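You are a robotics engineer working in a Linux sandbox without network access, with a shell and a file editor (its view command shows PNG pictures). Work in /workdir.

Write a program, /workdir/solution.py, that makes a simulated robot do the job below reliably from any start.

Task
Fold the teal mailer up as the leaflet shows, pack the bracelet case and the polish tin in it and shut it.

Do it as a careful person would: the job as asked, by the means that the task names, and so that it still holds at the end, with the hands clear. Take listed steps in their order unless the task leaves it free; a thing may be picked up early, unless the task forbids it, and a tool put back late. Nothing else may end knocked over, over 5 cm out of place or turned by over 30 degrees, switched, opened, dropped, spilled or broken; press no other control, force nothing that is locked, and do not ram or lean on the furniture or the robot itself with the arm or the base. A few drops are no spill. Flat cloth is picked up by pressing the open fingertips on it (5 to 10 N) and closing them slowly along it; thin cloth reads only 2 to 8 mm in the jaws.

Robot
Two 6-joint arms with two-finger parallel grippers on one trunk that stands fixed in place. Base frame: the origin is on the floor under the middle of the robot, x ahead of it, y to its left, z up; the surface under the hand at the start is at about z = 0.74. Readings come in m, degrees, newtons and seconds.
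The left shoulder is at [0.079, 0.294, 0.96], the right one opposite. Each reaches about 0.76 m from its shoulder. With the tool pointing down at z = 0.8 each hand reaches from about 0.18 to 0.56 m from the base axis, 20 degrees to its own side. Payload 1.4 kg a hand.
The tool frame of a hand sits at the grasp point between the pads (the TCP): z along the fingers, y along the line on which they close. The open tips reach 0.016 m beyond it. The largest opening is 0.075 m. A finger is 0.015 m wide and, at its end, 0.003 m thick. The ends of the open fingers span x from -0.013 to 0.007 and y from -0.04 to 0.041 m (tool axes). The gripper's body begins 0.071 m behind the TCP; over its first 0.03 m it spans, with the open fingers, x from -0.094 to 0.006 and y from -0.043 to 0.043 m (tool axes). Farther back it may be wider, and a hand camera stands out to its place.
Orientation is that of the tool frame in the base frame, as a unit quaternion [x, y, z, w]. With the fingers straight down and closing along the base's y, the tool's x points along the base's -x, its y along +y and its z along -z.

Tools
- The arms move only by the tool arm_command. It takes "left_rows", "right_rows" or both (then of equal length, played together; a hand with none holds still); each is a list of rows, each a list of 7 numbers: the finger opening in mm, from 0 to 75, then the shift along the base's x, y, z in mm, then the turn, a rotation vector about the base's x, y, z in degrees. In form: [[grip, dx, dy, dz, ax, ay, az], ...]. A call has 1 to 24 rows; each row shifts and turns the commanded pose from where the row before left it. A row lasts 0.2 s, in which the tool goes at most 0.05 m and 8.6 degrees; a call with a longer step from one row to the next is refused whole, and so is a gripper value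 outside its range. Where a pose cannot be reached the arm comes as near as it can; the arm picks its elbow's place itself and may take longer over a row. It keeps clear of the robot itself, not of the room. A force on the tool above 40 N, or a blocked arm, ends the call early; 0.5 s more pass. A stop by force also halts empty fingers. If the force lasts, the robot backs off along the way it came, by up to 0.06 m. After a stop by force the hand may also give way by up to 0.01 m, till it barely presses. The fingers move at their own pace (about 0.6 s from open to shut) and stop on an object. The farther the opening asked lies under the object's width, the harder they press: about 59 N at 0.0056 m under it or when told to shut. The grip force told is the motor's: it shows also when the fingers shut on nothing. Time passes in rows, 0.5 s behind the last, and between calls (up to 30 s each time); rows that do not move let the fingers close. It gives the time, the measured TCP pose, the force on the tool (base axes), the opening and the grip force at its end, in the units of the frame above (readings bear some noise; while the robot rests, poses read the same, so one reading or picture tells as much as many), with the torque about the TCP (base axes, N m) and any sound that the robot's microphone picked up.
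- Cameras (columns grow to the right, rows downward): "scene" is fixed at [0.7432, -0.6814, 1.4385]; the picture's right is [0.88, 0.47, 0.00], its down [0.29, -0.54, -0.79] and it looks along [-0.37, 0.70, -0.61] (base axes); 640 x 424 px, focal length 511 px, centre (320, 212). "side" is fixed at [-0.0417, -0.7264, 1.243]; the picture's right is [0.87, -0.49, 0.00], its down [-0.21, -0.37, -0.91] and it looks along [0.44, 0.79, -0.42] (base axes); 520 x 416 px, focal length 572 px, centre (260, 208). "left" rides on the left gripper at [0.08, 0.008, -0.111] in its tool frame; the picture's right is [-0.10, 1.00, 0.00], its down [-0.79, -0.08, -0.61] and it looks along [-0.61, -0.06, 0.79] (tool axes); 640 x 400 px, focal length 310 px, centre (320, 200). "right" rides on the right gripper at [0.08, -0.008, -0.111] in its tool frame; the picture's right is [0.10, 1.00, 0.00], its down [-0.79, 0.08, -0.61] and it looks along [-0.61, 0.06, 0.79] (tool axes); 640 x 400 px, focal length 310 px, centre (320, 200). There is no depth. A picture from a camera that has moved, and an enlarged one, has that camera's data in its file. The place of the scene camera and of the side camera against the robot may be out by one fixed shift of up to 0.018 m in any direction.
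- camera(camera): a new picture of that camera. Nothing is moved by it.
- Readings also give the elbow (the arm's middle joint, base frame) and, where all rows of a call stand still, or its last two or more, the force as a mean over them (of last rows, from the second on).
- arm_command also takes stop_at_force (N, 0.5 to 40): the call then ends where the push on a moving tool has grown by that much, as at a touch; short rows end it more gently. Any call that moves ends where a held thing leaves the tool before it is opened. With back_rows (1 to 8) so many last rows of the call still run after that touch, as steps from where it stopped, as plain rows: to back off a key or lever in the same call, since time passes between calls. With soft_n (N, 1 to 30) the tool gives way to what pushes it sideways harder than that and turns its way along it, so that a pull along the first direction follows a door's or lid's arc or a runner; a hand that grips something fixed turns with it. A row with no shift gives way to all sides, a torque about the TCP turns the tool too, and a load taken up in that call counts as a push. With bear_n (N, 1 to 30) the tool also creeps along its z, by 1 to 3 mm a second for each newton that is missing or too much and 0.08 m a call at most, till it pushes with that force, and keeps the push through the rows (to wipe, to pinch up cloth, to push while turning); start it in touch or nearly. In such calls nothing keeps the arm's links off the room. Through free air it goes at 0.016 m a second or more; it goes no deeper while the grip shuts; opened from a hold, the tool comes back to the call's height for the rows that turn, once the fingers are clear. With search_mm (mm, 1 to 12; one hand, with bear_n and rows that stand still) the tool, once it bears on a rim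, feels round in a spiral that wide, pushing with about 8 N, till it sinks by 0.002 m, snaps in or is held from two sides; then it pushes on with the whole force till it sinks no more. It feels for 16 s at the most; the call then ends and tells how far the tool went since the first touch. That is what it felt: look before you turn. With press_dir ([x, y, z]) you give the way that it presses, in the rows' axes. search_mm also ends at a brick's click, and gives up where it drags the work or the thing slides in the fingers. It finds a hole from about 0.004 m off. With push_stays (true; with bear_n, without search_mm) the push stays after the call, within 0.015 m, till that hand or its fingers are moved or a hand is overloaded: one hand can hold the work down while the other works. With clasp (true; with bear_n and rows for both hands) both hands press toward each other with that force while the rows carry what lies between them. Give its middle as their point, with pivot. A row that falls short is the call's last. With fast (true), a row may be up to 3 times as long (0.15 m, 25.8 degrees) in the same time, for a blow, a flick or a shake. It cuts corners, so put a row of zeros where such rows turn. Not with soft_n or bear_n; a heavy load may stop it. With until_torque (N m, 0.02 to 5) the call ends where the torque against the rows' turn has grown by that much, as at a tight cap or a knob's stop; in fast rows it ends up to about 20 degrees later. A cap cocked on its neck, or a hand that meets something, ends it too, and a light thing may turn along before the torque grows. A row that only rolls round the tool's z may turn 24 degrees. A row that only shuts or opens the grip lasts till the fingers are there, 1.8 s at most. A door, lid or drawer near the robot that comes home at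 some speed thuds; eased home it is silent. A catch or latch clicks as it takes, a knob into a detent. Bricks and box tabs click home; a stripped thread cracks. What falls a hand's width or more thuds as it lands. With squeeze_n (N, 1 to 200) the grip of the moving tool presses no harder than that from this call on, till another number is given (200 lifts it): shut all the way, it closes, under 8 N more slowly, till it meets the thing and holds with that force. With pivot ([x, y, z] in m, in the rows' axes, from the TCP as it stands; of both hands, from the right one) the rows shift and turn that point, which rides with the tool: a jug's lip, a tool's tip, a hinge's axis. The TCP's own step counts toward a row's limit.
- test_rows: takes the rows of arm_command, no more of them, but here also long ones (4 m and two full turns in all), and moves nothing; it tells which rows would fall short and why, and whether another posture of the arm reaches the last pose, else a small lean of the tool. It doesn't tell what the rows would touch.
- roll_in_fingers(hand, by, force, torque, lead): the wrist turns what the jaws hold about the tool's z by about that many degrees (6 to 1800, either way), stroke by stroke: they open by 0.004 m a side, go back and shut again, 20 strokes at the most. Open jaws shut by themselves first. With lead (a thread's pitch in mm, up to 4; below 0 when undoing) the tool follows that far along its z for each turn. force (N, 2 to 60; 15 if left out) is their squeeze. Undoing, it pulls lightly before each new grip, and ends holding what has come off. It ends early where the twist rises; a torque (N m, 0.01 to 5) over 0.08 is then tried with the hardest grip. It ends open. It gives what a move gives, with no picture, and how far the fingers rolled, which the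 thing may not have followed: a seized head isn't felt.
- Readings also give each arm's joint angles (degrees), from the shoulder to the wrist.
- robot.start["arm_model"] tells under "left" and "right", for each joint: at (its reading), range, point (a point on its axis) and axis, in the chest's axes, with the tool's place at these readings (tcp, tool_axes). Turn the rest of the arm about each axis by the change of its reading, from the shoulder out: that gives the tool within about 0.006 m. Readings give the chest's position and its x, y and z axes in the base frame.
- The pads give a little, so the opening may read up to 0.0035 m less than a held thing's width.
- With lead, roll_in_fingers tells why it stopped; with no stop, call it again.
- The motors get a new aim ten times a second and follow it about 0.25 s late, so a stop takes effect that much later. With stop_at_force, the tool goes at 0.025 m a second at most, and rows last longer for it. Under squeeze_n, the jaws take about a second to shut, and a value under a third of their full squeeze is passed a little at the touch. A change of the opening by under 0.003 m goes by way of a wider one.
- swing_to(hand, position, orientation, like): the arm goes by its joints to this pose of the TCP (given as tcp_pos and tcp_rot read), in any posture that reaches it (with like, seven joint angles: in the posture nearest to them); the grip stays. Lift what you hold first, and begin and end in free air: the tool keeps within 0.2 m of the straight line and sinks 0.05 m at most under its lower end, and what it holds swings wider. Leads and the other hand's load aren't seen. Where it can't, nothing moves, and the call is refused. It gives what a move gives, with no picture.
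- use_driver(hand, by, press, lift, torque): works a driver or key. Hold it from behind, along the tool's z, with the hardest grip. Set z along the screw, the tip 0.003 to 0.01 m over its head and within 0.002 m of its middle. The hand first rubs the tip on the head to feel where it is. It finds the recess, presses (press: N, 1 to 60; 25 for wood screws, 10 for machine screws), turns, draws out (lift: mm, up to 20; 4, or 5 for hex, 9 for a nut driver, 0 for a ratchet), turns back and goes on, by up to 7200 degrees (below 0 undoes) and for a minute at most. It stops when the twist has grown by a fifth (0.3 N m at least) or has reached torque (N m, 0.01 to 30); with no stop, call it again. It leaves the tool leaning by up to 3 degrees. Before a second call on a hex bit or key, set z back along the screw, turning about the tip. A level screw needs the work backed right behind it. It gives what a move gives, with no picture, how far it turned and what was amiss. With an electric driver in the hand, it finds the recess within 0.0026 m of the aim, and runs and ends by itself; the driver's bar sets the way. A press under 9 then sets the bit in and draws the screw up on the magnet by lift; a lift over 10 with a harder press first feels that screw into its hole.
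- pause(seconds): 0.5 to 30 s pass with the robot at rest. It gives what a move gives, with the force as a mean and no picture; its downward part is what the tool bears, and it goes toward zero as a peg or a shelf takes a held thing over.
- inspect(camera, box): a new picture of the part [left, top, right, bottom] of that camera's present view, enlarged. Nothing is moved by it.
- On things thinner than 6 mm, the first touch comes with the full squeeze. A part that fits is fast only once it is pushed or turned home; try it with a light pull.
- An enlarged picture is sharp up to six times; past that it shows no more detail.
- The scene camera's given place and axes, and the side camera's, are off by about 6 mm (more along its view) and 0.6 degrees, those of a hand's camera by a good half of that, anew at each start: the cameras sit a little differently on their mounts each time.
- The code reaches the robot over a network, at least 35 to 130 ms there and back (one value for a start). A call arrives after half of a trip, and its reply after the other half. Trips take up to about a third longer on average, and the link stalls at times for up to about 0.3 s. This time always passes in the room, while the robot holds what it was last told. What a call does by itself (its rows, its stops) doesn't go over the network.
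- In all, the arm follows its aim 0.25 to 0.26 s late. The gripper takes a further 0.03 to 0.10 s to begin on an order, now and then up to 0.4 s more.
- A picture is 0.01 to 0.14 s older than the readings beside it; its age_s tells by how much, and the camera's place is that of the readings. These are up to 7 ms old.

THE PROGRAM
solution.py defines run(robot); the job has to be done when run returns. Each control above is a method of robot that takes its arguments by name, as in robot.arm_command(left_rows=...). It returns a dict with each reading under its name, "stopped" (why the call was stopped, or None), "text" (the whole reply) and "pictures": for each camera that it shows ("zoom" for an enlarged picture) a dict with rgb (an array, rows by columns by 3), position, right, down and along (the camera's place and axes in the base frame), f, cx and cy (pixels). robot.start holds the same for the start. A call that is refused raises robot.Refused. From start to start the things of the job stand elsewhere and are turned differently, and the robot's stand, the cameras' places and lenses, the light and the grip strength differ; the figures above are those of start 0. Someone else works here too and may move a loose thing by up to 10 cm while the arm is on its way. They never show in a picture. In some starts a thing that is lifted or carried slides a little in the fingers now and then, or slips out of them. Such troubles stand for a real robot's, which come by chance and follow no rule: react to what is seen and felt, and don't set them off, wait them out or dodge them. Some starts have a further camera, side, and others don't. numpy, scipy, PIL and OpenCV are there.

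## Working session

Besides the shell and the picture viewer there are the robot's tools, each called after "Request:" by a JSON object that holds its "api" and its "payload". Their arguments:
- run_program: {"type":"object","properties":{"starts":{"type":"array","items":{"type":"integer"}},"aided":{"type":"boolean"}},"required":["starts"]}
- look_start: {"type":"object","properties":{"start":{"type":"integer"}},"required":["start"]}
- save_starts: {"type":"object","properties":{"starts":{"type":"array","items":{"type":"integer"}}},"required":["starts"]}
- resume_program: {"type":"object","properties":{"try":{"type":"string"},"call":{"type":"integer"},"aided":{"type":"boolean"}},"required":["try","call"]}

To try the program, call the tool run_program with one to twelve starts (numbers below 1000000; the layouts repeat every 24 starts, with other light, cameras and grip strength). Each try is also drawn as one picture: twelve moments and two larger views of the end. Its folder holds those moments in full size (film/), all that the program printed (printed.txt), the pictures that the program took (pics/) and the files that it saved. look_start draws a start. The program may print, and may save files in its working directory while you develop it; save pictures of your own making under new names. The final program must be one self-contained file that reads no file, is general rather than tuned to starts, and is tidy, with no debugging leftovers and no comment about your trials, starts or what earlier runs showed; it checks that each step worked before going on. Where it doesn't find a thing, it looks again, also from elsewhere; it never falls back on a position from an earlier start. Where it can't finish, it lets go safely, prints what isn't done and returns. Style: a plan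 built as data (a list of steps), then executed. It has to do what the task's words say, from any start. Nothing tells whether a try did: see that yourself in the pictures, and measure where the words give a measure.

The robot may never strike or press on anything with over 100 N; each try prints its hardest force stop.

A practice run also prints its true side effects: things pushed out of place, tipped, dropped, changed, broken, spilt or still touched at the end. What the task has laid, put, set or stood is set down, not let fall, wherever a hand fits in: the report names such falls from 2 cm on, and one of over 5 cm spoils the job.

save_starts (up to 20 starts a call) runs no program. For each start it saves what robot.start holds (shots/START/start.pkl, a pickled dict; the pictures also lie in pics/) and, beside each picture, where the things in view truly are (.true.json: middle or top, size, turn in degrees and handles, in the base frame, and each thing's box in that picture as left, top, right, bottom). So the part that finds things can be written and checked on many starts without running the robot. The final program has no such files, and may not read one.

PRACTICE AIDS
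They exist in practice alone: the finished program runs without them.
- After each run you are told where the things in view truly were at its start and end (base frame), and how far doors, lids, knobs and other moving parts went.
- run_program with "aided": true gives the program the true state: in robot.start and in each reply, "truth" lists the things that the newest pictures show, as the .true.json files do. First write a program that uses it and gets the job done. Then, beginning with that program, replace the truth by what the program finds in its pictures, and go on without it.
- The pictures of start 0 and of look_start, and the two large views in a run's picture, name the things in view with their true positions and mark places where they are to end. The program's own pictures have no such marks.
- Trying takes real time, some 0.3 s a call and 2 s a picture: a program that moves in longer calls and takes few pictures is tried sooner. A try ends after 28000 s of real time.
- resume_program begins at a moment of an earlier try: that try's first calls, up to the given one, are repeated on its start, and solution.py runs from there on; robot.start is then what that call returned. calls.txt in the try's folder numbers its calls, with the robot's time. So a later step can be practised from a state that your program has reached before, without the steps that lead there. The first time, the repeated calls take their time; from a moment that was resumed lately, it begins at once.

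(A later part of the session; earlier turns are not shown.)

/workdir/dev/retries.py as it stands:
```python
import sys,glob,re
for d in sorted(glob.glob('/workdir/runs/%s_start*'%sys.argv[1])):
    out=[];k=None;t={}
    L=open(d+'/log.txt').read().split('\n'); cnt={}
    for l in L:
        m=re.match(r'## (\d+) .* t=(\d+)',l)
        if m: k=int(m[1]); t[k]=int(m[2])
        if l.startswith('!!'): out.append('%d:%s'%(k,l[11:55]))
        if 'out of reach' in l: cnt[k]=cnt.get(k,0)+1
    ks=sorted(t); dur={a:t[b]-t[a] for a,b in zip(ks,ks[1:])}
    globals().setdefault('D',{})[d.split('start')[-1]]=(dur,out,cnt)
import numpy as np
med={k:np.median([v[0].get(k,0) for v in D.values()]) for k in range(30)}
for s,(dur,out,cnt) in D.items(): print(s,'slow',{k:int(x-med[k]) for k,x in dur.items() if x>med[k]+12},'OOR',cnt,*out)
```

Request:
{"api": "run_program", "payload": {"starts": [54,59,62,68,71,47,49,52,53,64], "aided": true}}

```text
start 54: the program ran to its end; ended at 942 s after 634 calls; force stops 0; side effects: none; picture: runs/079_start54/film.png
truly, at the start (base frame, m): teal mailer middle [0.503, 0.014, 0.741], turned 158.0 degrees; bracelet case middle [0.576, 0.343, 0.748], turned 15.0 degrees; teal mailer inside top [0.503, 0.013, 0.742], turned 158.0 degrees; polish tin middle [0.442, -0.44, 0.748], turned -177.0 degrees; teal mailer lid flap middle [0.401, -0.234, 0.741], turned to -0.0 degrees (shut 90.0, open 0.0); teal mailer right front ear middle [0.432, 0.142, 0.741], turned to -0.0 degrees (shut 90.0, open 0.0)
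truly, at the end (base frame, m): teal mailer lid middle [0.453, 0.107, 0.795], turned to 94.4 degrees (shut 90.0, open 0.0); teal mailer right lid wing middle [0.372, 0.111, 0.774], turned to 95.4 degrees (shut 90.0, open 0.0); teal mailer right side middle [0.367, 0.113, 0.77], turned to 90.3 degrees (shut 90.0, open 0.0); teal mailer wall top middle [0.453, 0.175, 0.798], turned to 89.4 degrees (shut 90.0, open 0.0); teal mailer back wall middle [0.452, 0.047, 0.77], turned to 88.2 degrees (shut 90.0, open 0.0); teal mailer inner wall middle [0.453, 0.172, 0.77], turned to 90.0 degrees (shut 90.0, open 0.0); teal mailer lid flap middle [0.453, 0.169, 0.768], turned to 85.3 degrees (shut 90.0, open 0.0); teal mailer front wall middle [0.453, 0.177, 0.77], turned to 89.5 degrees (shut 90.0, open 0.0); teal mailer left lid wing middle [0.532, 0.108, 0.774], turned to 96.8 degrees (shut 90.0, open 0.0); teal mailer left side middle [0.539, 0.111, 0.77], turned to 89.8 degrees (shut 90.0, open 0.0)
truly, parts that move: teal mailer lid flap turns from 90 (shut) to 0 (open) degrees: -0 at the start, -0 to 117.7 on the way, 85.3 at the end; teal mailer right front ear turns from 90 (shut) to 0 (open) degrees: -0 at the start, -6.6 to 151.3 on the way, 89.6 at the end; teal mailer lid turns from 90 (shut) to 0 (open) degrees: -0 at the start, -0.7 to 94.5 on the way, 94.4 at the end; teal mailer right lid wing turns from 90 (shut) to 0 (open) degrees: 0 at the start, 0 to 161.6 on the way, 95.4 at the end; teal mailer right side turns from 90 (shut) to 0 (open) degrees: -0 at the start, -0 to 143.9 on the way, 90.3 at the end; teal mailer left lid wing turns from 90 (shut) to 0 (open) degrees: 0 at the start, 0 to 164.6 on the way, 96.8 at the end; teal mailer front wall turns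 from 90 (shut) to 0 (open) degrees: -0 at the start, -0.1 to 90.9 on the way, 89.5 at the end; teal mailer back wall turns from 90 (shut) to 0 (open) degrees: -0 at the start, -11 to 90.5 on the way, 88.2 at the end

start 59: the program ran to its end; ended at 981 s after 646 calls; force stops 0; side effects: none; picture: runs/079_start59/film.png
truly, at the start (base frame, m): teal mailer middle [0.44, 0.057, 0.741], turned 152.0 degrees; bracelet case middle [0.532, 0.422, 0.748], turned 91.0 degrees; teal mailer inside top [0.439, 0.056, 0.742], turned 152.0 degrees; polish tin middle [0.422, -0.312, 0.748], turned -91.0 degrees; teal mailer right front ear middle [0.382, 0.192, 0.741], turned to -0.0 degrees (shut 90.0, open 0.0); teal mailer lid middle [0.354, -0.104, 0.741], turned to -0.0 degrees (shut 90.0, open 0.0); teal mailer right lid wing middle [0.261, -0.058, 0.741], turned to 0.0 degrees (shut 90.0, open 0.0); teal mailer right side middle [0.339, 0.111, 0.741], turned to -0.0 degrees (shut 90.0, open 0.0); teal mailer back wall middle [0.396, -0.025, 0.741], turned to -0.0 degrees (shut 90.0, open 0.0); teal mailer lid flap middle [0.314, -0.179, 0.741], turned to -0.0 degrees (shut 90.0, open 0.0); teal mailer right back ear middle [0.296, 0.03, 0.741], turned to 0.0 degrees (shut 90.0, open 0.0); teal mailer left lid wing middle [0.444, -0.156, 0.741], turned to 0.0 degrees (shut 90.0, open 0.0); teal mailer front wall middle [0.484, 0.139, 0.741], turned to -0.0 degrees (shut 90.0, open 0.0); teal mailer wall top middle [0.498, 0.167, 0.741], turned to -0.0 degrees (shut 90.0, open 0.0); teal mailer inner wall middle [0.512, 0.194, 0.741], turned to -0.0 degrees (shut 90.0, open 0.0); teal mailer left back ear middle [0.498, -0.077, 0.741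], turned to 0.0 degrees (shut 90.0, open 0.0)
truly, at the end (base frame, m): teal mailer middle [0.433, 0.123, 0.741], turned 180.0 degrees; teal mailer lid middle [0.433, 0.117, 0.795], turned to 94.8 degrees (shut 90.0, open 0.0); teal mailer right lid wing middle [0.352, 0.12, 0.774], turned to 94.7 degrees (shut 90.0, open 0.0); teal mailer right side middle [0.346, 0.124, 0.77], turned to 89.7 degrees (shut 90.0, open 0.0); teal mailer wall top middle [0.433, 0.185, 0.798], turned to 91.7 degrees (shut 90.0, open 0.0); teal mailer right back ear middle [0.375, 0.061, 0.769], turned to 89.5 degrees (shut 90.0, open 0.0); teal mailer right front ear middle [0.376, 0.186, 0.769], turned to 89.6 degrees (shut 90.0, open 0.0); teal mailer inner wall middle [0.433, 0.182, 0.77], turned to 87.6 degrees (shut 90.0, open 0.0); teal mailer back wall middle [0.432, 0.057, 0.77], turned to 88.0 degrees (shut 90.0, open 0.0); teal mailer lid flap middle [0.433, 0.179, 0.768], turned to 85.1 degrees (shut 90.0, open 0.0); teal mailer front wall middle [0.433, 0.188, 0.77], turned to 89.5 degrees (shut 90.0, open 0.0); teal mailer left side middle [0.518, 0.122, 0.77], turned to 90.9 degrees (shut 90.0, open 0.0); copper face plate middle [0.5, -0.6, 0.747], turned -90.0 degrees
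truly, parts that move: teal mailer right front ear turns from 90 (shut) to 0 (open) degrees: -0 at the start, -11.6 to 147.5 on the way, 89.6 at the end; teal mailer lid turns from 90 (shut) to 0 (open) degrees: -0 at the start, -0.8 to 94.8 on the way, 94.8 at the end; teal mailer right lid wing turns from 90 (shut) to 0 (open) degrees: 0 at the start, 0 to 160 on the way, 94.7 at the end; teal mailer right side turns from 90 (shut) to 0 (open) degrees: -0 at the start, -0.6 to 146.5 on the way, 89.7 at the end; teal mailer back wall turns from 90 (shut) to 0 (open) degrees: -0 at the start, -12.1 to 90.4 on the way, 88 at the end; teal mailer lid flap turns from 90 (shut) to 0 (open) degrees: -0 at the start, -0 to 114.2 on the way, 85.1 at the end; teal mailer right back ear turns from 90 (shut) to 0 (open) degrees: 0 at the start, -11.9 to 156.8 on the way, 89.5 at the end; teal mailer left lid wing turns from 90 (shut) to 0 (open) degrees: 0 at the start, 0 to 159.6 on the way, 94.6 at the end

start 62: the program ran to its end; ended at 1005 s after 651 calls; force stops 0; side effects: none; picture: runs/079_start62/film.png
truly, at the start (base frame, m): teal mailer middle [0.472, 0.066, 0.741], turned -159.0 degrees; bracelet case middle [0.441, 0.301, 0.748], turned 9.0 degrees; teal mailer inside top [0.473, 0.065, 0.742], turned -159.0 degrees; polish tin middle [0.437, -0.324, 0.748], turned -73.0 degrees; teal mailer right lid wing middle [0.441, -0.145, 0.741], turned to 0.0 degrees (shut 90.0, open 0.0); teal mailer right back ear middle [0.398, -0.06, 0.741], turned to 0.0 degrees (shut 90.0, open 0.0); teal mailer lid middle [0.537, -0.105, 0.741], turned to -0.0 degrees (shut 90.0, open 0.0); teal mailer right side middle [0.365, 0.026, 0.741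], turned to -0.0 degrees (shut 90.0, open 0.0); teal mailer back wall middle [0.505, -0.021, 0.741], turned to -0.0 degrees (shut 90.0, open 0.0); teal mailer lid flap middle [0.567, -0.185, 0.741], turned to -0.0 degrees (shut 90.0, open 0.0); teal mailer right front ear middle [0.333, 0.111, 0.741], turned to -0.0 degrees (shut 90.0, open 0.0); teal mailer left lid wing middle [0.635, -0.071, 0.741], turned to 0.0 degrees (shut 90.0, open 0.0); teal mailer left back ear middle [0.612, 0.021, 0.741], turned to 0.0 degrees (shut 90.0, open 0.0); teal mailer front wall middle [0.439, 0.153, 0.741], turned to -0.0 degrees (shut 90.0, open 0.0); teal mailer inner wall middle [0.418, 0.211, 0.741], turned to -0.0 degrees (shut 90.0, open 0.0); teal mailer left side middle [0.58, 0.107, 0.741], turned to -0.0 degrees (shut 90.0, open 0.0)
truly, at the end (base frame, m): teal mailer middle [0.426, 0.126, 0.741], turned -177.0 degrees; teal mailer lid middle [0.426, 0.12, 0.795], turned to 94.4 degrees (shut 90.0, open 0.0); teal mailer right lid wing middle [0.345, 0.118, 0.774], turned to 95.2 degrees (shut 90.0, open 0.0); teal mailer right side middle [0.34, 0.121, 0.77], turned to 89.8 degrees (shut 90.0, open 0.0); teal mailer wall top middle [0.422, 0.188, 0.798], turned to 88.4 degrees (shut 90.0, open 0.0); teal mailer inner wall middle [0.422, 0.185, 0.77], turned to 91.0 degrees (shut 90.0, open 0.0); teal mailer lid flap middle [0.423, 0.182, 0.768], turned to 85.3 degrees (shut 90.0, open 0.0); teal mailer front wall middle [0.422, 0.19, 0.77], turned to 89.5 degrees (shut 90.0, open 0.0); teal mailer back wall middle [0.429, 0.06, 0.77], turned to 88.0 degrees (shut 90.0, open 0.0); teal mailer left lid wing middle [0.506, 0.127, 0.774], turned to 95.4 degrees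 (shut 90.0, open 0.0); teal mailer left side middle [0.511, 0.13, 0.77], turned to 90.6 degrees (shut 90.0, open 0.0); copper face plate middle [0.45, -0.65, 0.747], turned -90.0 degrees
truly, parts that move: teal mailer right lid wing turns from 90 (shut) to 0 (open) degrees: 0 at the start, 0 to 161.1 on the way, 95.2 at the end; teal mailer right back ear turns from 90 (shut) to 0 (open) degrees: 0 at the start, -6.6 to 152.5 on the way, 89.5 at the end; teal mailer lid turns from 90 (shut) to 0 (open) degrees: -0 at the start, -1.3 to 94.5 on the way, 94.4 at the end; teal mailer right side turns from 90 (shut) to 0 (open) degrees: -0 at the start, -0 to 143.8 on the way, 89.8 at the end; teal mailer back wall turns from 90 (shut) to 0 (open) degrees: -0 at the start, -10.9 to 90.4 on the way, 88 at the end; teal mailer lid flap turns from 90 (shut) to 0 (open) degrees: -0 at the start, -0 to 115.1 on the way, 85.3 at the end; teal mailer right front ear turns from 90 (shut) to 0 (open) degrees: -0 at the start, -6.4 to 151.6 on the way, 89.6 at the end; teal mailer left lid wing turns from 90 (shut) to 0 (open) degrees: 0 at the start, 0 to 161.3 on the way, 95.4 at the end

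start 68: the program ran to its end; ended at 948 s after 638 calls; force stops 0; side effects: none; picture: runs/079_start68/film.png
truly, at the start (base frame, m): teal mailer middle [0.469, 0.075, 0.741], turned 174.0 degrees; bracelet case middle [0.567, 0.364, 0.748], turned 168.0 degrees; teal mailer inside top [0.469, 0.074, 0.742], turned 174.0 degrees; polish tin middle [0.384, -0.29, 0.748], turned 31.0 degrees; teal mailer right front ear middle [0.364, 0.178, 0.741], turned to -0.0 degrees (shut 90.0, open 0.0); teal mailer right lid wing middle [0.347, -0.1, 0.741], turned to 0.0 degrees (shut 90.0, open 0.0); teal mailer right side middle [0.355, 0.086, 0.741], turned to -0.0 degrees (shut 90.0, open 0.0); teal mailer right back ear middle [0.346, -0.005, 0.741], turned to 0.0 degrees (shut 90.0, open 0.0); teal mailer front wall middle [0.478, 0.168, 0.741], turned to -0.0 degrees (shut 90.0, open 0.0); teal mailer wall top middle [0.481, 0.199, 0.741], turned to -0.0 degrees (shut 90.0, open 0.0); teal mailer lid middle [0.451, -0.107, 0.741], turned to -0.0 degrees (shut 90.0, open 0.0); teal mailer inner wall middle [0.484, 0.229, 0.741], turned to -0.0 degrees (shut 90.0, open 0.0); teal mailer lid flap middle [0.442, -0.192, 0.741], turned to -0.0 degrees (shut 90.0, open 0.0); teal mailer back wall middle [0.46, -0.018, 0.741], turned to -0.0 degrees (shut 90.0, open 0.0); teal mailer left lid wing middle [0.554, -0.12, 0.741], turned to 0.0 degrees (shut 90.0, open 0.0); teal mailer left front ear middle [0.592, 0.155, 0.741], turned to -0.0 degrees (shut 90.0, open 0.0)
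truly, at the end (base frame, m): teal mailer lid middle [0.426, 0.125, 0.795], turned to 94.7 degrees (shut 90.0, open 0.0); teal mailer right lid wing middle [0.346, 0.125, 0.774], turned to 95.2 degrees (shut 90.0, open 0.0); teal mailer right side middle [0.34, 0.128, 0.77], turned to 89.6 degrees (shut 90.0, open 0.0); teal mailer wall top middle [0.424, 0.193, 0.798], turned to 88.6 degrees (shut 90.0, open 0.0); teal mailer back wall middle [0.428, 0.065, 0.77], turned to 88.0 degrees (shut 90.0, open 0.0); teal mailer inner wall middle [0.425, 0.19, 0.77], turned to 90.8 degrees (shut 90.0, open 0.0); teal mailer lid flap middle [0.425, 0.186, 0.768], turned to 85.1 degrees (shut 90.0, open 0.0); teal mailer front wall middle [0.424, 0.195, 0.77], turned to 89.5 degrees (shut 90.0, open 0.0); teal mailer left lid wing middle [0.506, 0.129, 0.774], turned to 96.6 degrees (shut 90.0, open 0.0); teal mailer left side middle [0.511, 0.132, 0.77], turned to 91.1 degrees (shut 90.0, open 0.0); copper face plate middle [0.5, -0.65, 0.747], turned -90.0 degrees
truly, parts that move: teal mailer right front ear turns from 90 (shut) to 0 (open) degrees: -0 at the start, -13 to 148.7 on the way, 89.6 at the end; teal mailer right lid wing turns from 90 (shut) to 0 (open) degrees: 0 at the start, 0 to 162.3 on the way, 95.2 at the end; teal mailer right side turns from 90 (shut) to 0 (open) degrees: -0 at the start, -0.2 to 147.2 on the way, 89.6 at the end; teal mailer right back ear turns from 90 (shut) to 0 (open) degrees: 0 at the start, -13.3 to 146.9 on the way, 89.5 at the end; teal mailer front wall turns from 90 (shut) to 0 (open) degrees: -0 at the start, -0.1 to 90.6 on the way, 89.5 at the end; teal mailer wall top turns from 90 (shut) to 0 (open) degrees: -0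 at the start, -0 to 98 on the way, 88.6 at the end; teal mailer lid turns from 90 (shut) to 0 (open) degrees: -0 at the start, -0.5 to 94.8 on the way, 94.7 at the end; teal mailer inner wall turns from 90 (shut) to 0 (open) degrees: -0 at the start, -0 to 101.1 on the way, 90.8 at the end

start 71: the program ran to its end; ended at 1071 s after 729 calls; force stops 1, the hardest at 40 N; side effects: none; picture: runs/079_start71/film.png
truly, at the start (base frame, m): teal mailer middle [0.421, -0.035, 0.741], turned 151.0 degrees; bracelet case middle [0.535, 0.297, 0.748], turned -132.0 degrees; teal mailer inside top [0.42, -0.036, 0.742], turned 151.0 degrees; polish tin middle [0.511, -0.408, 0.748], turned 36.0 degrees; teal mailer lid middle [0.333, -0.195, 0.741], turned to -0.0 degrees (shut 90.0, open 0.0); teal mailer back wall middle [0.376, -0.116, 0.741], turned to -0.0 degrees (shut 90.0, open 0.0); teal mailer left lid wing middle [0.422, -0.248, 0.741], turned to 0.0 degrees (shut 90.0, open 0.0); teal mailer lid flap middle [0.292, -0.27, 0.741], turned to -0.0 degrees (shut 90.0, open 0.0); teal mailer right lid wing middle [0.24, -0.148, 0.741], turned to 0.0 degrees (shut 90.0, open 0.0); teal mailer left back ear middle [0.477, -0.17, 0.741], turned to 0.0 degrees (shut 90.0, open 0.0); teal mailer right back ear middle [0.277, -0.06, 0.741], turned to 0.0 degrees (shut 90.0, open 0.0); teal mailer left side middle [0.521, -0.09, 0.741], turned to -0.0 degrees (shut 90.0, open 0.0); teal mailer right side middle [0.321, 0.02, 0.741], turned to -0.0 degrees (shut 90.0, open 0.0); teal mailer front wall middle [0.466, 0.047, 0.741], turned to -0.0 degrees (shut 90.0, open 0.0); teal mailer left front ear middle [0.565, -0.01, 0.741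], turned to -0.0 degrees (shut 90.0, open 0.0); teal mailer right front ear middle [0.365, 0.1, 0.741], turned to -0.0 degrees (shut 90.0, open 0.0)
truly, at the end (base frame, m): teal mailer middle [0.424, 0.142, 0.741], turned -177.0 degrees; teal mailer right lid wing middle [0.342, 0.135, 0.773], turned to 92.4 degrees (shut 90.0, open 0.0); teal mailer lid middle [0.424, 0.137, 0.795], turned to 94.8 degrees (shut 90.0, open 0.0); teal mailer right side middle [0.338, 0.137, 0.77], turned to 90.0 degrees (shut 90.0, open 0.0); teal mailer wall top middle [0.42, 0.205, 0.798], turned to 90.9 degrees (shut 90.0, open 0.0); teal mailer right back ear middle [0.371, 0.077, 0.769], turned to 89.6 degrees (shut 90.0, open 0.0); teal mailer inner wall middle [0.42, 0.202, 0.77], turned to 88.4 degrees (shut 90.0, open 0.0); teal mailer lid flap middle [0.42, 0.199, 0.768], turned to 85.1 degrees (shut 90.0, open 0.0); teal mailer front wall middle [0.42, 0.207, 0.77], turned to 89.5 degrees (shut 90.0, open 0.0); teal mailer back wall middle [0.427, 0.077, 0.77], turned to 88.0 degrees (shut 90.0, open 0.0); teal mailer left lid wing middle [0.503, 0.144, 0.774], turned to 97.9 degrees (shut 90.0, open 0.0); teal mailer left side middle [0.509, 0.148, 0.77], turned to 90.4 degrees (shut 90.0, open 0.0); leaflet middle [0.755, -0.197, 0.873], turned -88.0 degrees
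truly, parts that move: teal mailer lid turns from 90 (shut) to 0 (open) degrees: -0 at the start, -0.5 to 94.8 on the way, 94.8 at the end; teal mailer back wall turns from 90 (shut) to 0 (open) degrees: -0 at the start, -11.1 to 90.5 on the way, 88 at the end; teal mailer left lid wing turns from 90 (shut) to 0 (open) degrees: 0 at the start, 0 to 166.7 on the way, 97.9 at the end; teal mailer lid flap turns from 90 (shut) to 0 (open) degrees: -0 at the start, -0 to 114.9 on the way, 85.1 at the end; teal mailer right lid wing turns from 90 (shut) to 0 (open) degrees: 0 at the start, 0 to 155.5 on the way, 92.4 at the end; teal mailer left back ear turns from 90 (shut) to 0 (open) degrees: 0 at the start, -2.1 to 156.9 on the way, 89.6 at the end; teal mailer right back ear turns from 90 (shut) to 0 (open) degrees: 0 at the start, -9.7 to 157.9 on the way, 89.6 at the end; teal mailer left side turns from 90 (shut) to 0 (open) degrees: -0 at the start, -0 to 139.2 on the way, 90.4 at the end

start 47: the program ran to its end; ended at 1008 s after 703 calls; force stops 0; side effects: none; picture: runs/079_start47/film.png
truly, at the start (base frame, m): teal mailer middle [0.421, -0.035, 0.741], turned 151.0 degrees; bracelet case middle [0.535, 0.297, 0.748], turned -132.0 degrees; teal mailer inside top [0.42, -0.036, 0.742], turned 151.0 degrees; polish tin middle [0.511, -0.408, 0.748], turned 36.0 degrees; copper face plate middle [0.45, -0.75, 0.747], turned -90.0 degrees; teal mailer lid flap middle [0.292, -0.27, 0.741], turned to -0.0 degrees (shut 90.0, open 0.0); teal mailer left lid wing middle [0.422, -0.248, 0.741], turned to 0.0 degrees (shut 90.0, open 0.0); teal mailer lid middle [0.333, -0.195, 0.741], turned to -0.0 degrees (shut 90.0,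 open 0.0); straight brass ray middle [0.342, -0.897, 0.745], turned 86.0 degrees; teal mailer right front ear middle [0.365, 0.1, 0.741], turned to -0.0 degrees (shut 90.0, open 0.0); straight brass ray middle [0.445, -0.897, 0.745], turned 88.0 degrees
truly, at the end (base frame, m): teal mailer lid middle [0.426, 0.128, 0.795], turned to 94.7 degrees (shut 90.0, open 0.0); teal mailer right lid wing middle [0.346, 0.126, 0.774], turned to 96.3 degrees (shut 90.0, open 0.0); teal mailer right side middle [0.34, 0.129, 0.77], turned to 89.9 degrees (shut 90.0, open 0.0); teal mailer wall top middle [0.422, 0.196, 0.798], turned to 89.1 degrees (shut 90.0, open 0.0); teal mailer right back ear middle [0.373, 0.068, 0.769], turned to 89.5 degrees (shut 90.0, open 0.0); teal mailer inner wall middle [0.422, 0.194, 0.77], turned to 90.3 degrees (shut 90.0, open 0.0); teal mailer lid flap middle [0.422, 0.19, 0.768], turned to 85.0 degrees (shut 90.0, open 0.0); teal mailer back wall middle [0.429, 0.068, 0.77], turned to 88.0 degrees (shut 90.0, open 0.0); teal mailer front wall middle [0.422, 0.199, 0.77], turned to 89.5 degrees (shut 90.0, open 0.0); teal mailer left lid wing middle [0.506, 0.135, 0.774], turned to 96.4 degrees (shut 90.0, open 0.0); teal mailer left side middle [0.511, 0.139, 0.77], turned to 90.2 degrees (shut 90.0, open 0.0); leaflet middle [0.755, -0.197, 0.873], turned -88.0 degrees
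truly, parts that move: teal mailer lid flap turns from 90 (shut) to 0 (open) degrees: -0 at the start, -0 to 118.1 on the way, 85 at the end; teal mailer left lid wing turns from 90 (shut) to 0 (open) degrees: 0 at the start, 0 to 163.7 on the way, 96.4 at the end; teal mailer lid turns from 90 (shut) to 0 (open) degrees: -0 at the start, -0.6 to 94.8 on the way, 94.7 at the end; teal mailer right front ear turns from 90 (shut) to 0 (open) degrees: -0 at the start, -9.6 to 148.8 on the way, 89.6 at the end; teal mailer right side turns from 90 (shut) to 0 (open) degrees: -0 at the start, -0 to 145.5 on the way, 89.9 at the end; teal mailer back wall turns from 90 (shut) to 0 (open) degrees: -0 at the start, -10.9 to 90.4 on the way, 88 at the end; teal mailer front wall turns from 90 (shut) to 0 (open) degrees: -0 at the start, -0.2 to 91 on the way, 89.5 at the end; teal mailer right lid wing turns from 90 (shut) to 0 (open) degrees: 0 at the start, 0 to 163.1 on the way, 96.3 at the end

start 49: the program ran to its end; ended at 1094 s after 732 calls; force stops 0; side effects: none; picture: runs/079_start49/film.png
truly, at the start (base frame, m): teal mailer middle [0.475, -0.143, 0.741], turned 146.0 degrees; bracelet case middle [0.651, 0.157, 0.748], turned -69.0 degrees; teal mailer inside top [0.474, -0.144, 0.742], turned 146.0 degrees; polish tin middle [0.382, -0.392, 0.75], turned 131.0 degrees; teal mailer lid flap middle [0.326, -0.366, 0.741], turned to -0.0 degrees (shut 90.0, open 0.0); teal mailer lid middle [0.374, -0.295, 0.741], turned to -0.0 degrees (shut 90.0, open 0.0); teal mailer right lid wing middle [0.285, -0.24, 0.741], turned to 0.0 degrees (shut 90.0, open 0.0); teal mailer left lid wing middle [0.458, -0.355, 0.741], turned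 to 0.0 degrees (shut 90.0, open 0.0); teal mailer back wall middle [0.423, -0.22, 0.741], turned to 0.0 degrees (shut 90.0, open 0.0); teal mailer right back ear middle [0.329, -0.156, 0.741], turned to 0.0 degrees (shut 90.0, open 0.0); copper face plate middle [0.5, -0.75, 0.747], turned -90.0 degrees; teal mailer left back ear middle [0.519, -0.282, 0.741], turned to 0.0 degrees (shut 90.0, open 0.0)
truly, at the end (base frame, m): teal mailer middle [0.434, 0.128, 0.741], turned 179.0 degrees; teal mailer lid middle [0.434, 0.122, 0.795], turned to 94.7 degrees (shut 90.0, open 0.0); teal mailer right lid wing middle [0.353, 0.127, 0.774], turned to 93.9 degrees (shut 90.0, open 0.0); teal mailer right side middle [0.348, 0.13, 0.77], turned to 89.7 degrees (shut 90.0, open 0.0); teal mailer wall top middle [0.436, 0.19, 0.798], turned to 88.4 degrees (shut 90.0, open 0.0); teal mailer inner wall middle [0.435, 0.188, 0.77], turned to 91.0 degrees (shut 90.0, open 0.0); teal mailer lid flap middle [0.435, 0.184, 0.768], turned to 85.1 degrees (shut 90.0, open 0.0); teal mailer back wall middle [0.433, 0.062, 0.77], turned to 88.1 degrees (shut 90.0, open 0.0); teal mailer front wall middle [0.436, 0.193, 0.77], turned to 89.5 degrees (shut 90.0, open 0.0); teal mailer left lid wing middle [0.514, 0.123, 0.774], turned to 98.0 degrees (shut 90.0, open 0.0); teal mailer left side middle [0.52, 0.126, 0.77], turned to 90.8 degrees (shut 90.0, open 0.0)
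truly, parts that move: teal mailer lid flap turns from 90 (shut) to 0 (open) degrees: -0 at the start, -0 to 118.9 on the way, 85.1 at the end; teal mailer lid turns from 90 (shut) to 0 (open) degrees: -0 at the start, -0.9 to 94.8 on the way, 94.7 at the end; teal mailer right lid wing turns from 90 (shut) to 0 (open) degrees: 0 at the start, 0 to 158.9 on the way, 93.9 at the end; teal mailer left lid wing turns from 90 (shut) to 0 (open) degrees: 0 at the start, 0 to 165.4 on the way, 98 at the end; teal mailer back wall turns from 90 (shut) to 0 (open) degrees: 0 at the start, -12.9 to 90.5 on the way, 88.1 at the end; teal mailer right back ear turns from 90 (shut) to 0 (open) degrees: 0 at the start, -10.2 to 158.3 on the way, 89.9 at the end; teal mailer left back ear turns from 90 (shut) to 0 (open) degrees: 0 at the start, -2.9 to 158 on the way, 90 at the end; teal mailer right front ear turns from 90 (shut) to 0 (open) degrees: -0 at the start, -10 to 153.6 on the way, 89.6 at the end

start 52: the program ran to its end; ended at 1012 s after 669 calls; force stops 0; side effects: none; picture: runs/079_start52/film.png
truly, at the start (base frame, m): teal mailer middle [0.482, 0.081, 0.741], turned 165.0 degrees; bracelet case middle [0.533, 0.312, 0.75], turned -148.0 degrees; teal mailer inside top [0.481, 0.08, 0.742], turned 165.0 degrees; polish tin middle [0.366, -0.295, 0.748], turned 25.0 degrees; teal mailer right lid wing middle [0.333, -0.071, 0.741], turned to 0.0 degrees (shut 90.0, open 0.0); teal mailer right back ear middle [0.347, 0.023, 0.741], turned to 0.0 degrees (shut 90.0, open 0.0); teal mailer lid flap middle [0.412, -0.177, 0.741], turned to -0.0 degrees (shut 90.0, open 0.0); teal mailer lid middle [0.434, -0.095, 0.741],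 turned to -0.0 degrees (shut 90.0, open 0.0); teal mailer back wall middle [0.457, -0.009, 0.741], turned to -0.0 degrees (shut 90.0, open 0.0); teal mailer right side middle [0.371, 0.111, 0.741], turned to 0.0 degrees (shut 90.0, open 0.0); teal mailer left lid wing middle [0.533, -0.125, 0.741], turned to 0.0 degrees (shut 90.0, open 0.0); teal mailer left back ear middle [0.568, -0.037, 0.741], turned to 0.0 degrees (shut 90.0, open 0.0); teal mailer right front ear middle [0.395, 0.2, 0.741], turned to -0.0 degrees (shut 90.0, open 0.0); teal mailer inner wall middle [0.522, 0.231, 0.741], turned to -0.0 degrees (shut 90.0, open 0.0)
truly, at the end (base frame, m): teal mailer middle [0.431, 0.127, 0.741], turned -176.0 degrees; teal mailer lid middle [0.431, 0.121, 0.795], turned to 94.4 degrees (shut 90.0, open 0.0); teal mailer right lid wing middle [0.351, 0.118, 0.774], turned to 96.2 degrees (shut 90.0, open 0.0); teal mailer right side middle [0.345, 0.121, 0.77], turned to 89.6 degrees (shut 90.0, open 0.0); teal mailer wall top middle [0.426, 0.189, 0.798], turned to 89.6 degrees (shut 90.0, open 0.0); teal mailer back wall middle [0.435, 0.061, 0.77], turned to 88.1 degrees (shut 90.0, open 0.0); teal mailer inner wall middle [0.426, 0.186, 0.77], turned to 89.6 degrees (shut 90.0, open 0.0); teal mailer lid flap middle [0.426, 0.183, 0.768], turned to 85.5 degrees (shut 90.0, open 0.0); teal mailer front wall middle [0.426, 0.191, 0.77], turned to 89.5 degrees (shut 90.0, open 0.0); teal mailer left back ear middle [0.492, 0.07, 0.769], turned to 91.4 degrees (shut 90.0, open 0.0); teal mailer left lid wing middle [0.51, 0.13, 0.774], turned to 97.8 degrees (shut 90.0, open 0.0); teal mailer left side middle [0.516, 0.133, 0.77], turned to 89.7 degrees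 (shut 90.0, open 0.0); copper face plate middle [0.5, -0.65, 0.747], turned -90.0 degrees
truly, parts that move: teal mailer right lid wing turns from 90 (shut) to 0 (open) degrees: 0 at the start, -0.1 to 162.8 on the way, 96.2 at the end; teal mailer right back ear turns from 90 (shut) to 0 (open) degrees: 0 at the start, -10.3 to 152.7 on the way, 89.8 at the end; teal mailer lid flap turns from 90 (shut) to 0 (open) degrees: -0 at the start, -0 to 118.2 on the way, 85.5 at the end; teal mailer lid turns from 90 (shut) to 0 (open) degrees: -0 at the start, -0.8 to 94.4 on the way, 94.4 at the end; teal mailer back wall turns from 90 (shut) to 0 (open) degrees: -0 at the start, -11.1 to 90.5 on the way, 88.1 at the end; teal mailer right side turns from 90 (shut) to 0 (open) degrees: 0 at the start, 0 to 145.7 on the way, 89.6 at the end; teal mailer left lid wing turns from 90 (shut) to 0 (open) degrees: 0 at the start, 0 to 166 on the way, 97.8 at the end; teal mailer left back ear turns from 90 (shut) to 0 (open) degrees: 0 at the start, -1.7 to 167.5 on the way, 91.4 at the end

start 53: the program ran to its end; ended at 1090 s after 728 calls; force stops 1, the hardest at 40 N; side effects: none; picture: runs/079_start53/film.png
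truly, at the start (base frame, m): teal mailer middle [0.37, 0.046, 0.741], turned -3.0 degrees; bracelet case middle [0.614, 0.385, 0.748], turned 66.0 degrees; teal mailer inside top [0.37, 0.047, 0.742], turned -3.0 degrees; polish tin middle [0.549, -0.309, 0.748], turned 100.0 degrees; teal mailer inner wall middle [0.363, -0.109, 0.741], turned to -0.0 degrees (shut 90.0, open 0.0); teal mailer wall top middle [0.364, -0.078, 0.741], turned to -0.0 degrees (shut 90.0, open 0.0); teal mailer front wall middle [0.366, -0.047, 0.741], turned to -0.0 degrees (shut 90.0, open 0.0); teal mailer left front ear middle [0.252, -0.04, 0.741], turned to -0.0 degrees (shut 90.0, open 0.0); teal mailer left side middle [0.256, 0.051, 0.741], turned to -0.0 degrees (shut 90.0, open 0.0); teal mailer right front ear middle [0.48, -0.051, 0.741], turned to -0.0 degrees (shut 90.0, open 0.0); teal mailer lid flap middle [0.382, 0.313, 0.741], turned to -0.0 degrees (shut 90.0, open 0.0); teal mailer right side middle [0.485, 0.04, 0.741], turned to -0.0 degrees (shut 90.0, open 0.0); teal mailer back wall middle [0.374, 0.139, 0.741], turned to -0.0 degrees (shut 90.0, open 0.0); teal mailer left back ear middle [0.26, 0.142, 0.741], turned to 0.0 degrees (shut 90.0, open 0.0); teal mailer left lid wing middle [0.275, 0.236, 0.741], turned to 0.0 degrees (shut 90.0, open 0.0); teal mailer right back ear middle [0.488, 0.132, 0.741], turned to 0.0 degrees (shut 90.0, open 0.0)
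truly, at the end (base frame, m): teal mailer lid middle [0.401, -0.128, 0.795], turned to 94.7 degrees (shut 90.0, open 0.0); teal mailer left lid wing middle [0.322, -0.133, 0.774], turned to 97.3 degrees (shut 90.0, open 0.0); teal mailer left side middle [0.315, -0.136, 0.77], turned to 89.7 degrees (shut 90.0, open 0.0); teal mailer wall top middle [0.404, -0.196, 0.798], turned to 89.5 degrees (shut 90.0, open 0.0); teal mailer left back ear middle [0.342, -0.073, 0.769], turned to 89.5 degrees (shut 90.0, open 0.0); teal mailer inner wall middle [0.404, -0.194, 0.77], turned to 90.8 degrees (shut 90.0, open 0.0); teal mailer lid flap middle [0.404, -0.19, 0.768], turned to 84.0 degrees (shut 90.0, open 0.0); teal mailer front wall middle [0.404, -0.198, 0.77], turned to 89.6 degrees (shut 90.0, open 0.0); teal mailer back wall middle [0.399, -0.068, 0.77], turned to 88.0 degrees (shut 90.0, open 0.0); teal mailer right side middle [0.487, -0.13, 0.77], turned to 90.4 degrees (shut 90.0, open 0.0)
truly, parts that move: teal mailer inner wall turns from 90 (shut) to 0 (open) degrees: -0 at the start, -0 to 107.8 on the way, 90.8 at the end; teal mailer wall top turns from 90 (shut) to 0 (open) degrees: -0 at the start, -0 to 102.1 on the way, 89.5 at the end; teal mailer front wall turns from 90 (shut) to 0 (open) degrees: -0 at the start, -0.2 to 90.6 on the way, 89.6 at the end; teal mailer left front ear turns from 90 (shut) to 0 (open) degrees: -0 at the start, -19.6 to 157.4 on the way, 89.6 at the end; teal mailer left side turns from 90 (shut) to 0 (open) degrees: -0 at the start, -0 to 149.5 on the way, 89.7 at the end; teal mailer right front ear turns from 90 (shut) to 0 (open) degrees: -0 at the start, -1.1 to 157.5 on the way, 89.6 at the end; teal mailer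 lid flap turns from 90 (shut) to 0 (open) degrees: -0 at the start, -0 to 117.3 on the way, 84 at the end; teal mailer right side turns from 90 (shut) to 0 (open) degrees: -0 at the start, -0 to 138.4 on the way, 90.4 at the end

start 64: the program ran to its end; ended at 1261 s after 921 calls; force stops 0; side effects: none; picture: runs/079_start64/film.png
truly, at the start (base frame, m): teal mailer middle [0.415, 0.028, 0.741], turned 149.0 degrees; bracelet case middle [0.403, 0.366, 0.748], turned -160.0 degrees; teal mailer inside top [0.415, 0.027, 0.742], turned 149.0 degrees; polish tin middle [0.492, -0.329, 0.748], turned 142.0 degrees; teal mailer right side middle [0.317, 0.088, 0.741], turned to -0.0 degrees (shut 90.0, open 0.0); teal mailer right front ear middle [0.365, 0.166, 0.741], turned to -0.0 degrees (shut 90.0, open 0.0); teal mailer right lid wing middle [0.23, -0.077, 0.741], turned to 0.0 degrees (shut 90.0, open 0.0); teal mailer lid middle [0.32, -0.128, 0.741], turned to -0.0 degrees (shut 90.0, open 0.0); teal mailer right back ear middle [0.27, 0.009, 0.741], turned to 0.0 degrees (shut 90.0, open 0.0); teal mailer lid flap middle [0.276, -0.201, 0.741], turned to -0.0 degrees (shut 90.0, open 0.0); teal mailer back wall middle [0.367, -0.051, 0.741], turned to -0.0 degrees (shut 90.0, open 0.0); teal mailer front wall middle [0.464, 0.108, 0.741], turned to -0.0 degrees (shut 90.0, open 0.0); teal mailer wall top middle [0.48, 0.134, 0.741], turned to -0.0 degrees (shut 90.0, open 0.0); teal mailer left lid wing middle [0.408, -0.185, 0.741], turned to 0.0 degrees (shut 90.0, open 0.0); teal mailer inner wall middle [0.495, 0.16, 0.741], turned to -0.0 degrees (shut 90.0, open 0.0); teal mailer left back ear middle [0.465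, -0.109, 0.741], turned to 0.0 degrees (shut 90.0, open 0.0)
truly, at the end (base frame, m): teal mailer lid middle [0.417, 0.167, 0.795], turned to 94.7 degrees (shut 90.0, open 0.0); teal mailer right lid wing middle [0.336, 0.16, 0.774], turned to 94.0 degrees (shut 90.0, open 0.0); teal mailer right side middle [0.33, 0.162, 0.77], turned to 90.0 degrees (shut 90.0, open 0.0); teal mailer wall top middle [0.408, 0.235, 0.798], turned to 90.5 degrees (shut 90.0, open 0.0); teal mailer back wall middle [0.424, 0.107, 0.77], turned to 88.0 degrees (shut 90.0, open 0.0); teal mailer inner wall middle [0.409, 0.232, 0.77], turned to 89.6 degrees (shut 90.0, open 0.0); teal mailer lid flap middle [0.409, 0.229, 0.768], turned to 84.3 degrees (shut 90.0, open 0.0); teal mailer front wall middle [0.408, 0.237, 0.77], turned to 89.6 degrees (shut 90.0, open 0.0); teal mailer left side middle [0.501, 0.183, 0.77], turned to 90.4 degrees (shut 90.0, open 0.0); copper face plate middle [0.45, -0.65, 0.747], turned -90.0 degrees; leaflet middle [0.727, 0.083, 0.873], turned -91.0 degrees
truly, parts that move: teal mailer right side turns from 90 (shut) to 0 (open) degrees: -0 at the start, -0 to 142.8 on the way, 90 at the end; teal mailer right front ear turns from 90 (shut) to 0 (open) degrees: -0 at the start, -5.9 to 151.1 on the way, 89.6 at the end; teal mailer right lid wing turns from 90 (shut) to 0 (open) degrees: 0 at the start, 0 to 159.1 on the way, 94 at the end; teal mailer lid turns from 90 (shut) to 0 (open) degrees: -0 at the start, -0.6 to 94.8 on the way, 94.7 at the end; teal mailer right back ear turns from 90 (shut) to 0 (open) degrees: 0 at the start, -6.1 to 149.9 on the way, 89.5 at the end; teal mailer lid flap turns from 90 (shut) to 0 (open) degrees: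 -0 at the start, -0 to 122.8 on the way, 84.3 at the end; teal mailer back wall turns from 90 (shut) to 0 (open) degrees: -0 at the start, -11.2 to 90.5 on the way, 88 at the end; teal mailer front wall turns from 90 (shut) to 0 (open) degrees: -0 at the start, -0.4 to 91.5 on the way, 89.6 at the end
```

```bash
cd /workdir && python3 dev/retries.py 079 | cut -c1-220 | head -80; grep -h creep runs/079*/log.txt | cut -c1-200 | head -20
```

```text
47 slow {1: 13, 2: 18, 13: 14} OOR {} 1:the robot refused a call (444 is not a numbe
49 slow {2: 22, 11: 82} OOR {6: 1} 11:the far back ear could not be seen
52 slow {} OOR {5: 3, 6: 3}
53 slow {1: 44, 21: 26} OOR {1: 1} 1:the fingers do not hold the polish tin 21:stopped in row 2 (left hand): the force on t
54 slow {2: 16} OOR {}
59 slow {3: 15} OOR {}
62 slow {} OOR {}
64 slow {2: 33, 5: 27, 6: 120, 18: 89} OOR {5: 9, 6: 15} 18:the fingers do not hold the double wall 18:the fingers do not hold the double wall
68 slow {} OOR {}
71 slow {8: 72, 10: 26} OOR {6: 3, 8: 8} 8:the left hand did not get to its place 8:stopped in row 6 (right hand): the force on 
creep {'lid': 94.7, 'flap': 85.0, 'bw': 88.0}
creep {'lid': 94.7, 'flap': 85.0, 'bw': 88.0}
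creep {'lid': 94.7, 'flap': 85.0, 'bw': 88.0}
creep {'lid': 94.7, 'flap': 85.1, 'bw': 88.1}
creep {'lid': 94.7, 'flap': 85.1, 'bw': 88.1}
creep {'lid': 94.7, 'flap': 85.1, 'bw': 88.1}
creep {'lid': 94.4, 'bw': 88.1, 'flap': 85.5}
creep {'lid': 94.4, 'bw': 88.1, 'flap': 85.5}
creep {'lid': 94.4, 'bw': 88.1, 'flap': 85.5}
creep {'lid': 94.7, 'flap': 84.0, 'bw': 88.0}
creep {'lid': 94.7, 'flap': 84.0, 'bw': 88.0}
creep {'lid': 94.7, 'flap': 84.0, 'bw': 88.0}
creep {'lid': 94.4, 'flap': 85.3, 'bw': 88.2}
creep {'lid': 94.4, 'bw': 88.2, 'flap': 85.3}
creep {'lid': 94.4, 'bw': 88.2, 'flap': 85.3}
creep {'lid': 94.8, 'flap': 85.1, 'bw': 88.0}
creep {'lid': 94.8, 'bw': 88.0, 'flap': 85.1}
creep {'lid': 94.8, 'bw': 88.0, 'flap': 85.1}
creep {'lid': 94.4, 'flap': 85.3, 'bw': 88.0}
creep {'lid': 94.4, 'flap': 85.3, 'bw': 88.0}
```

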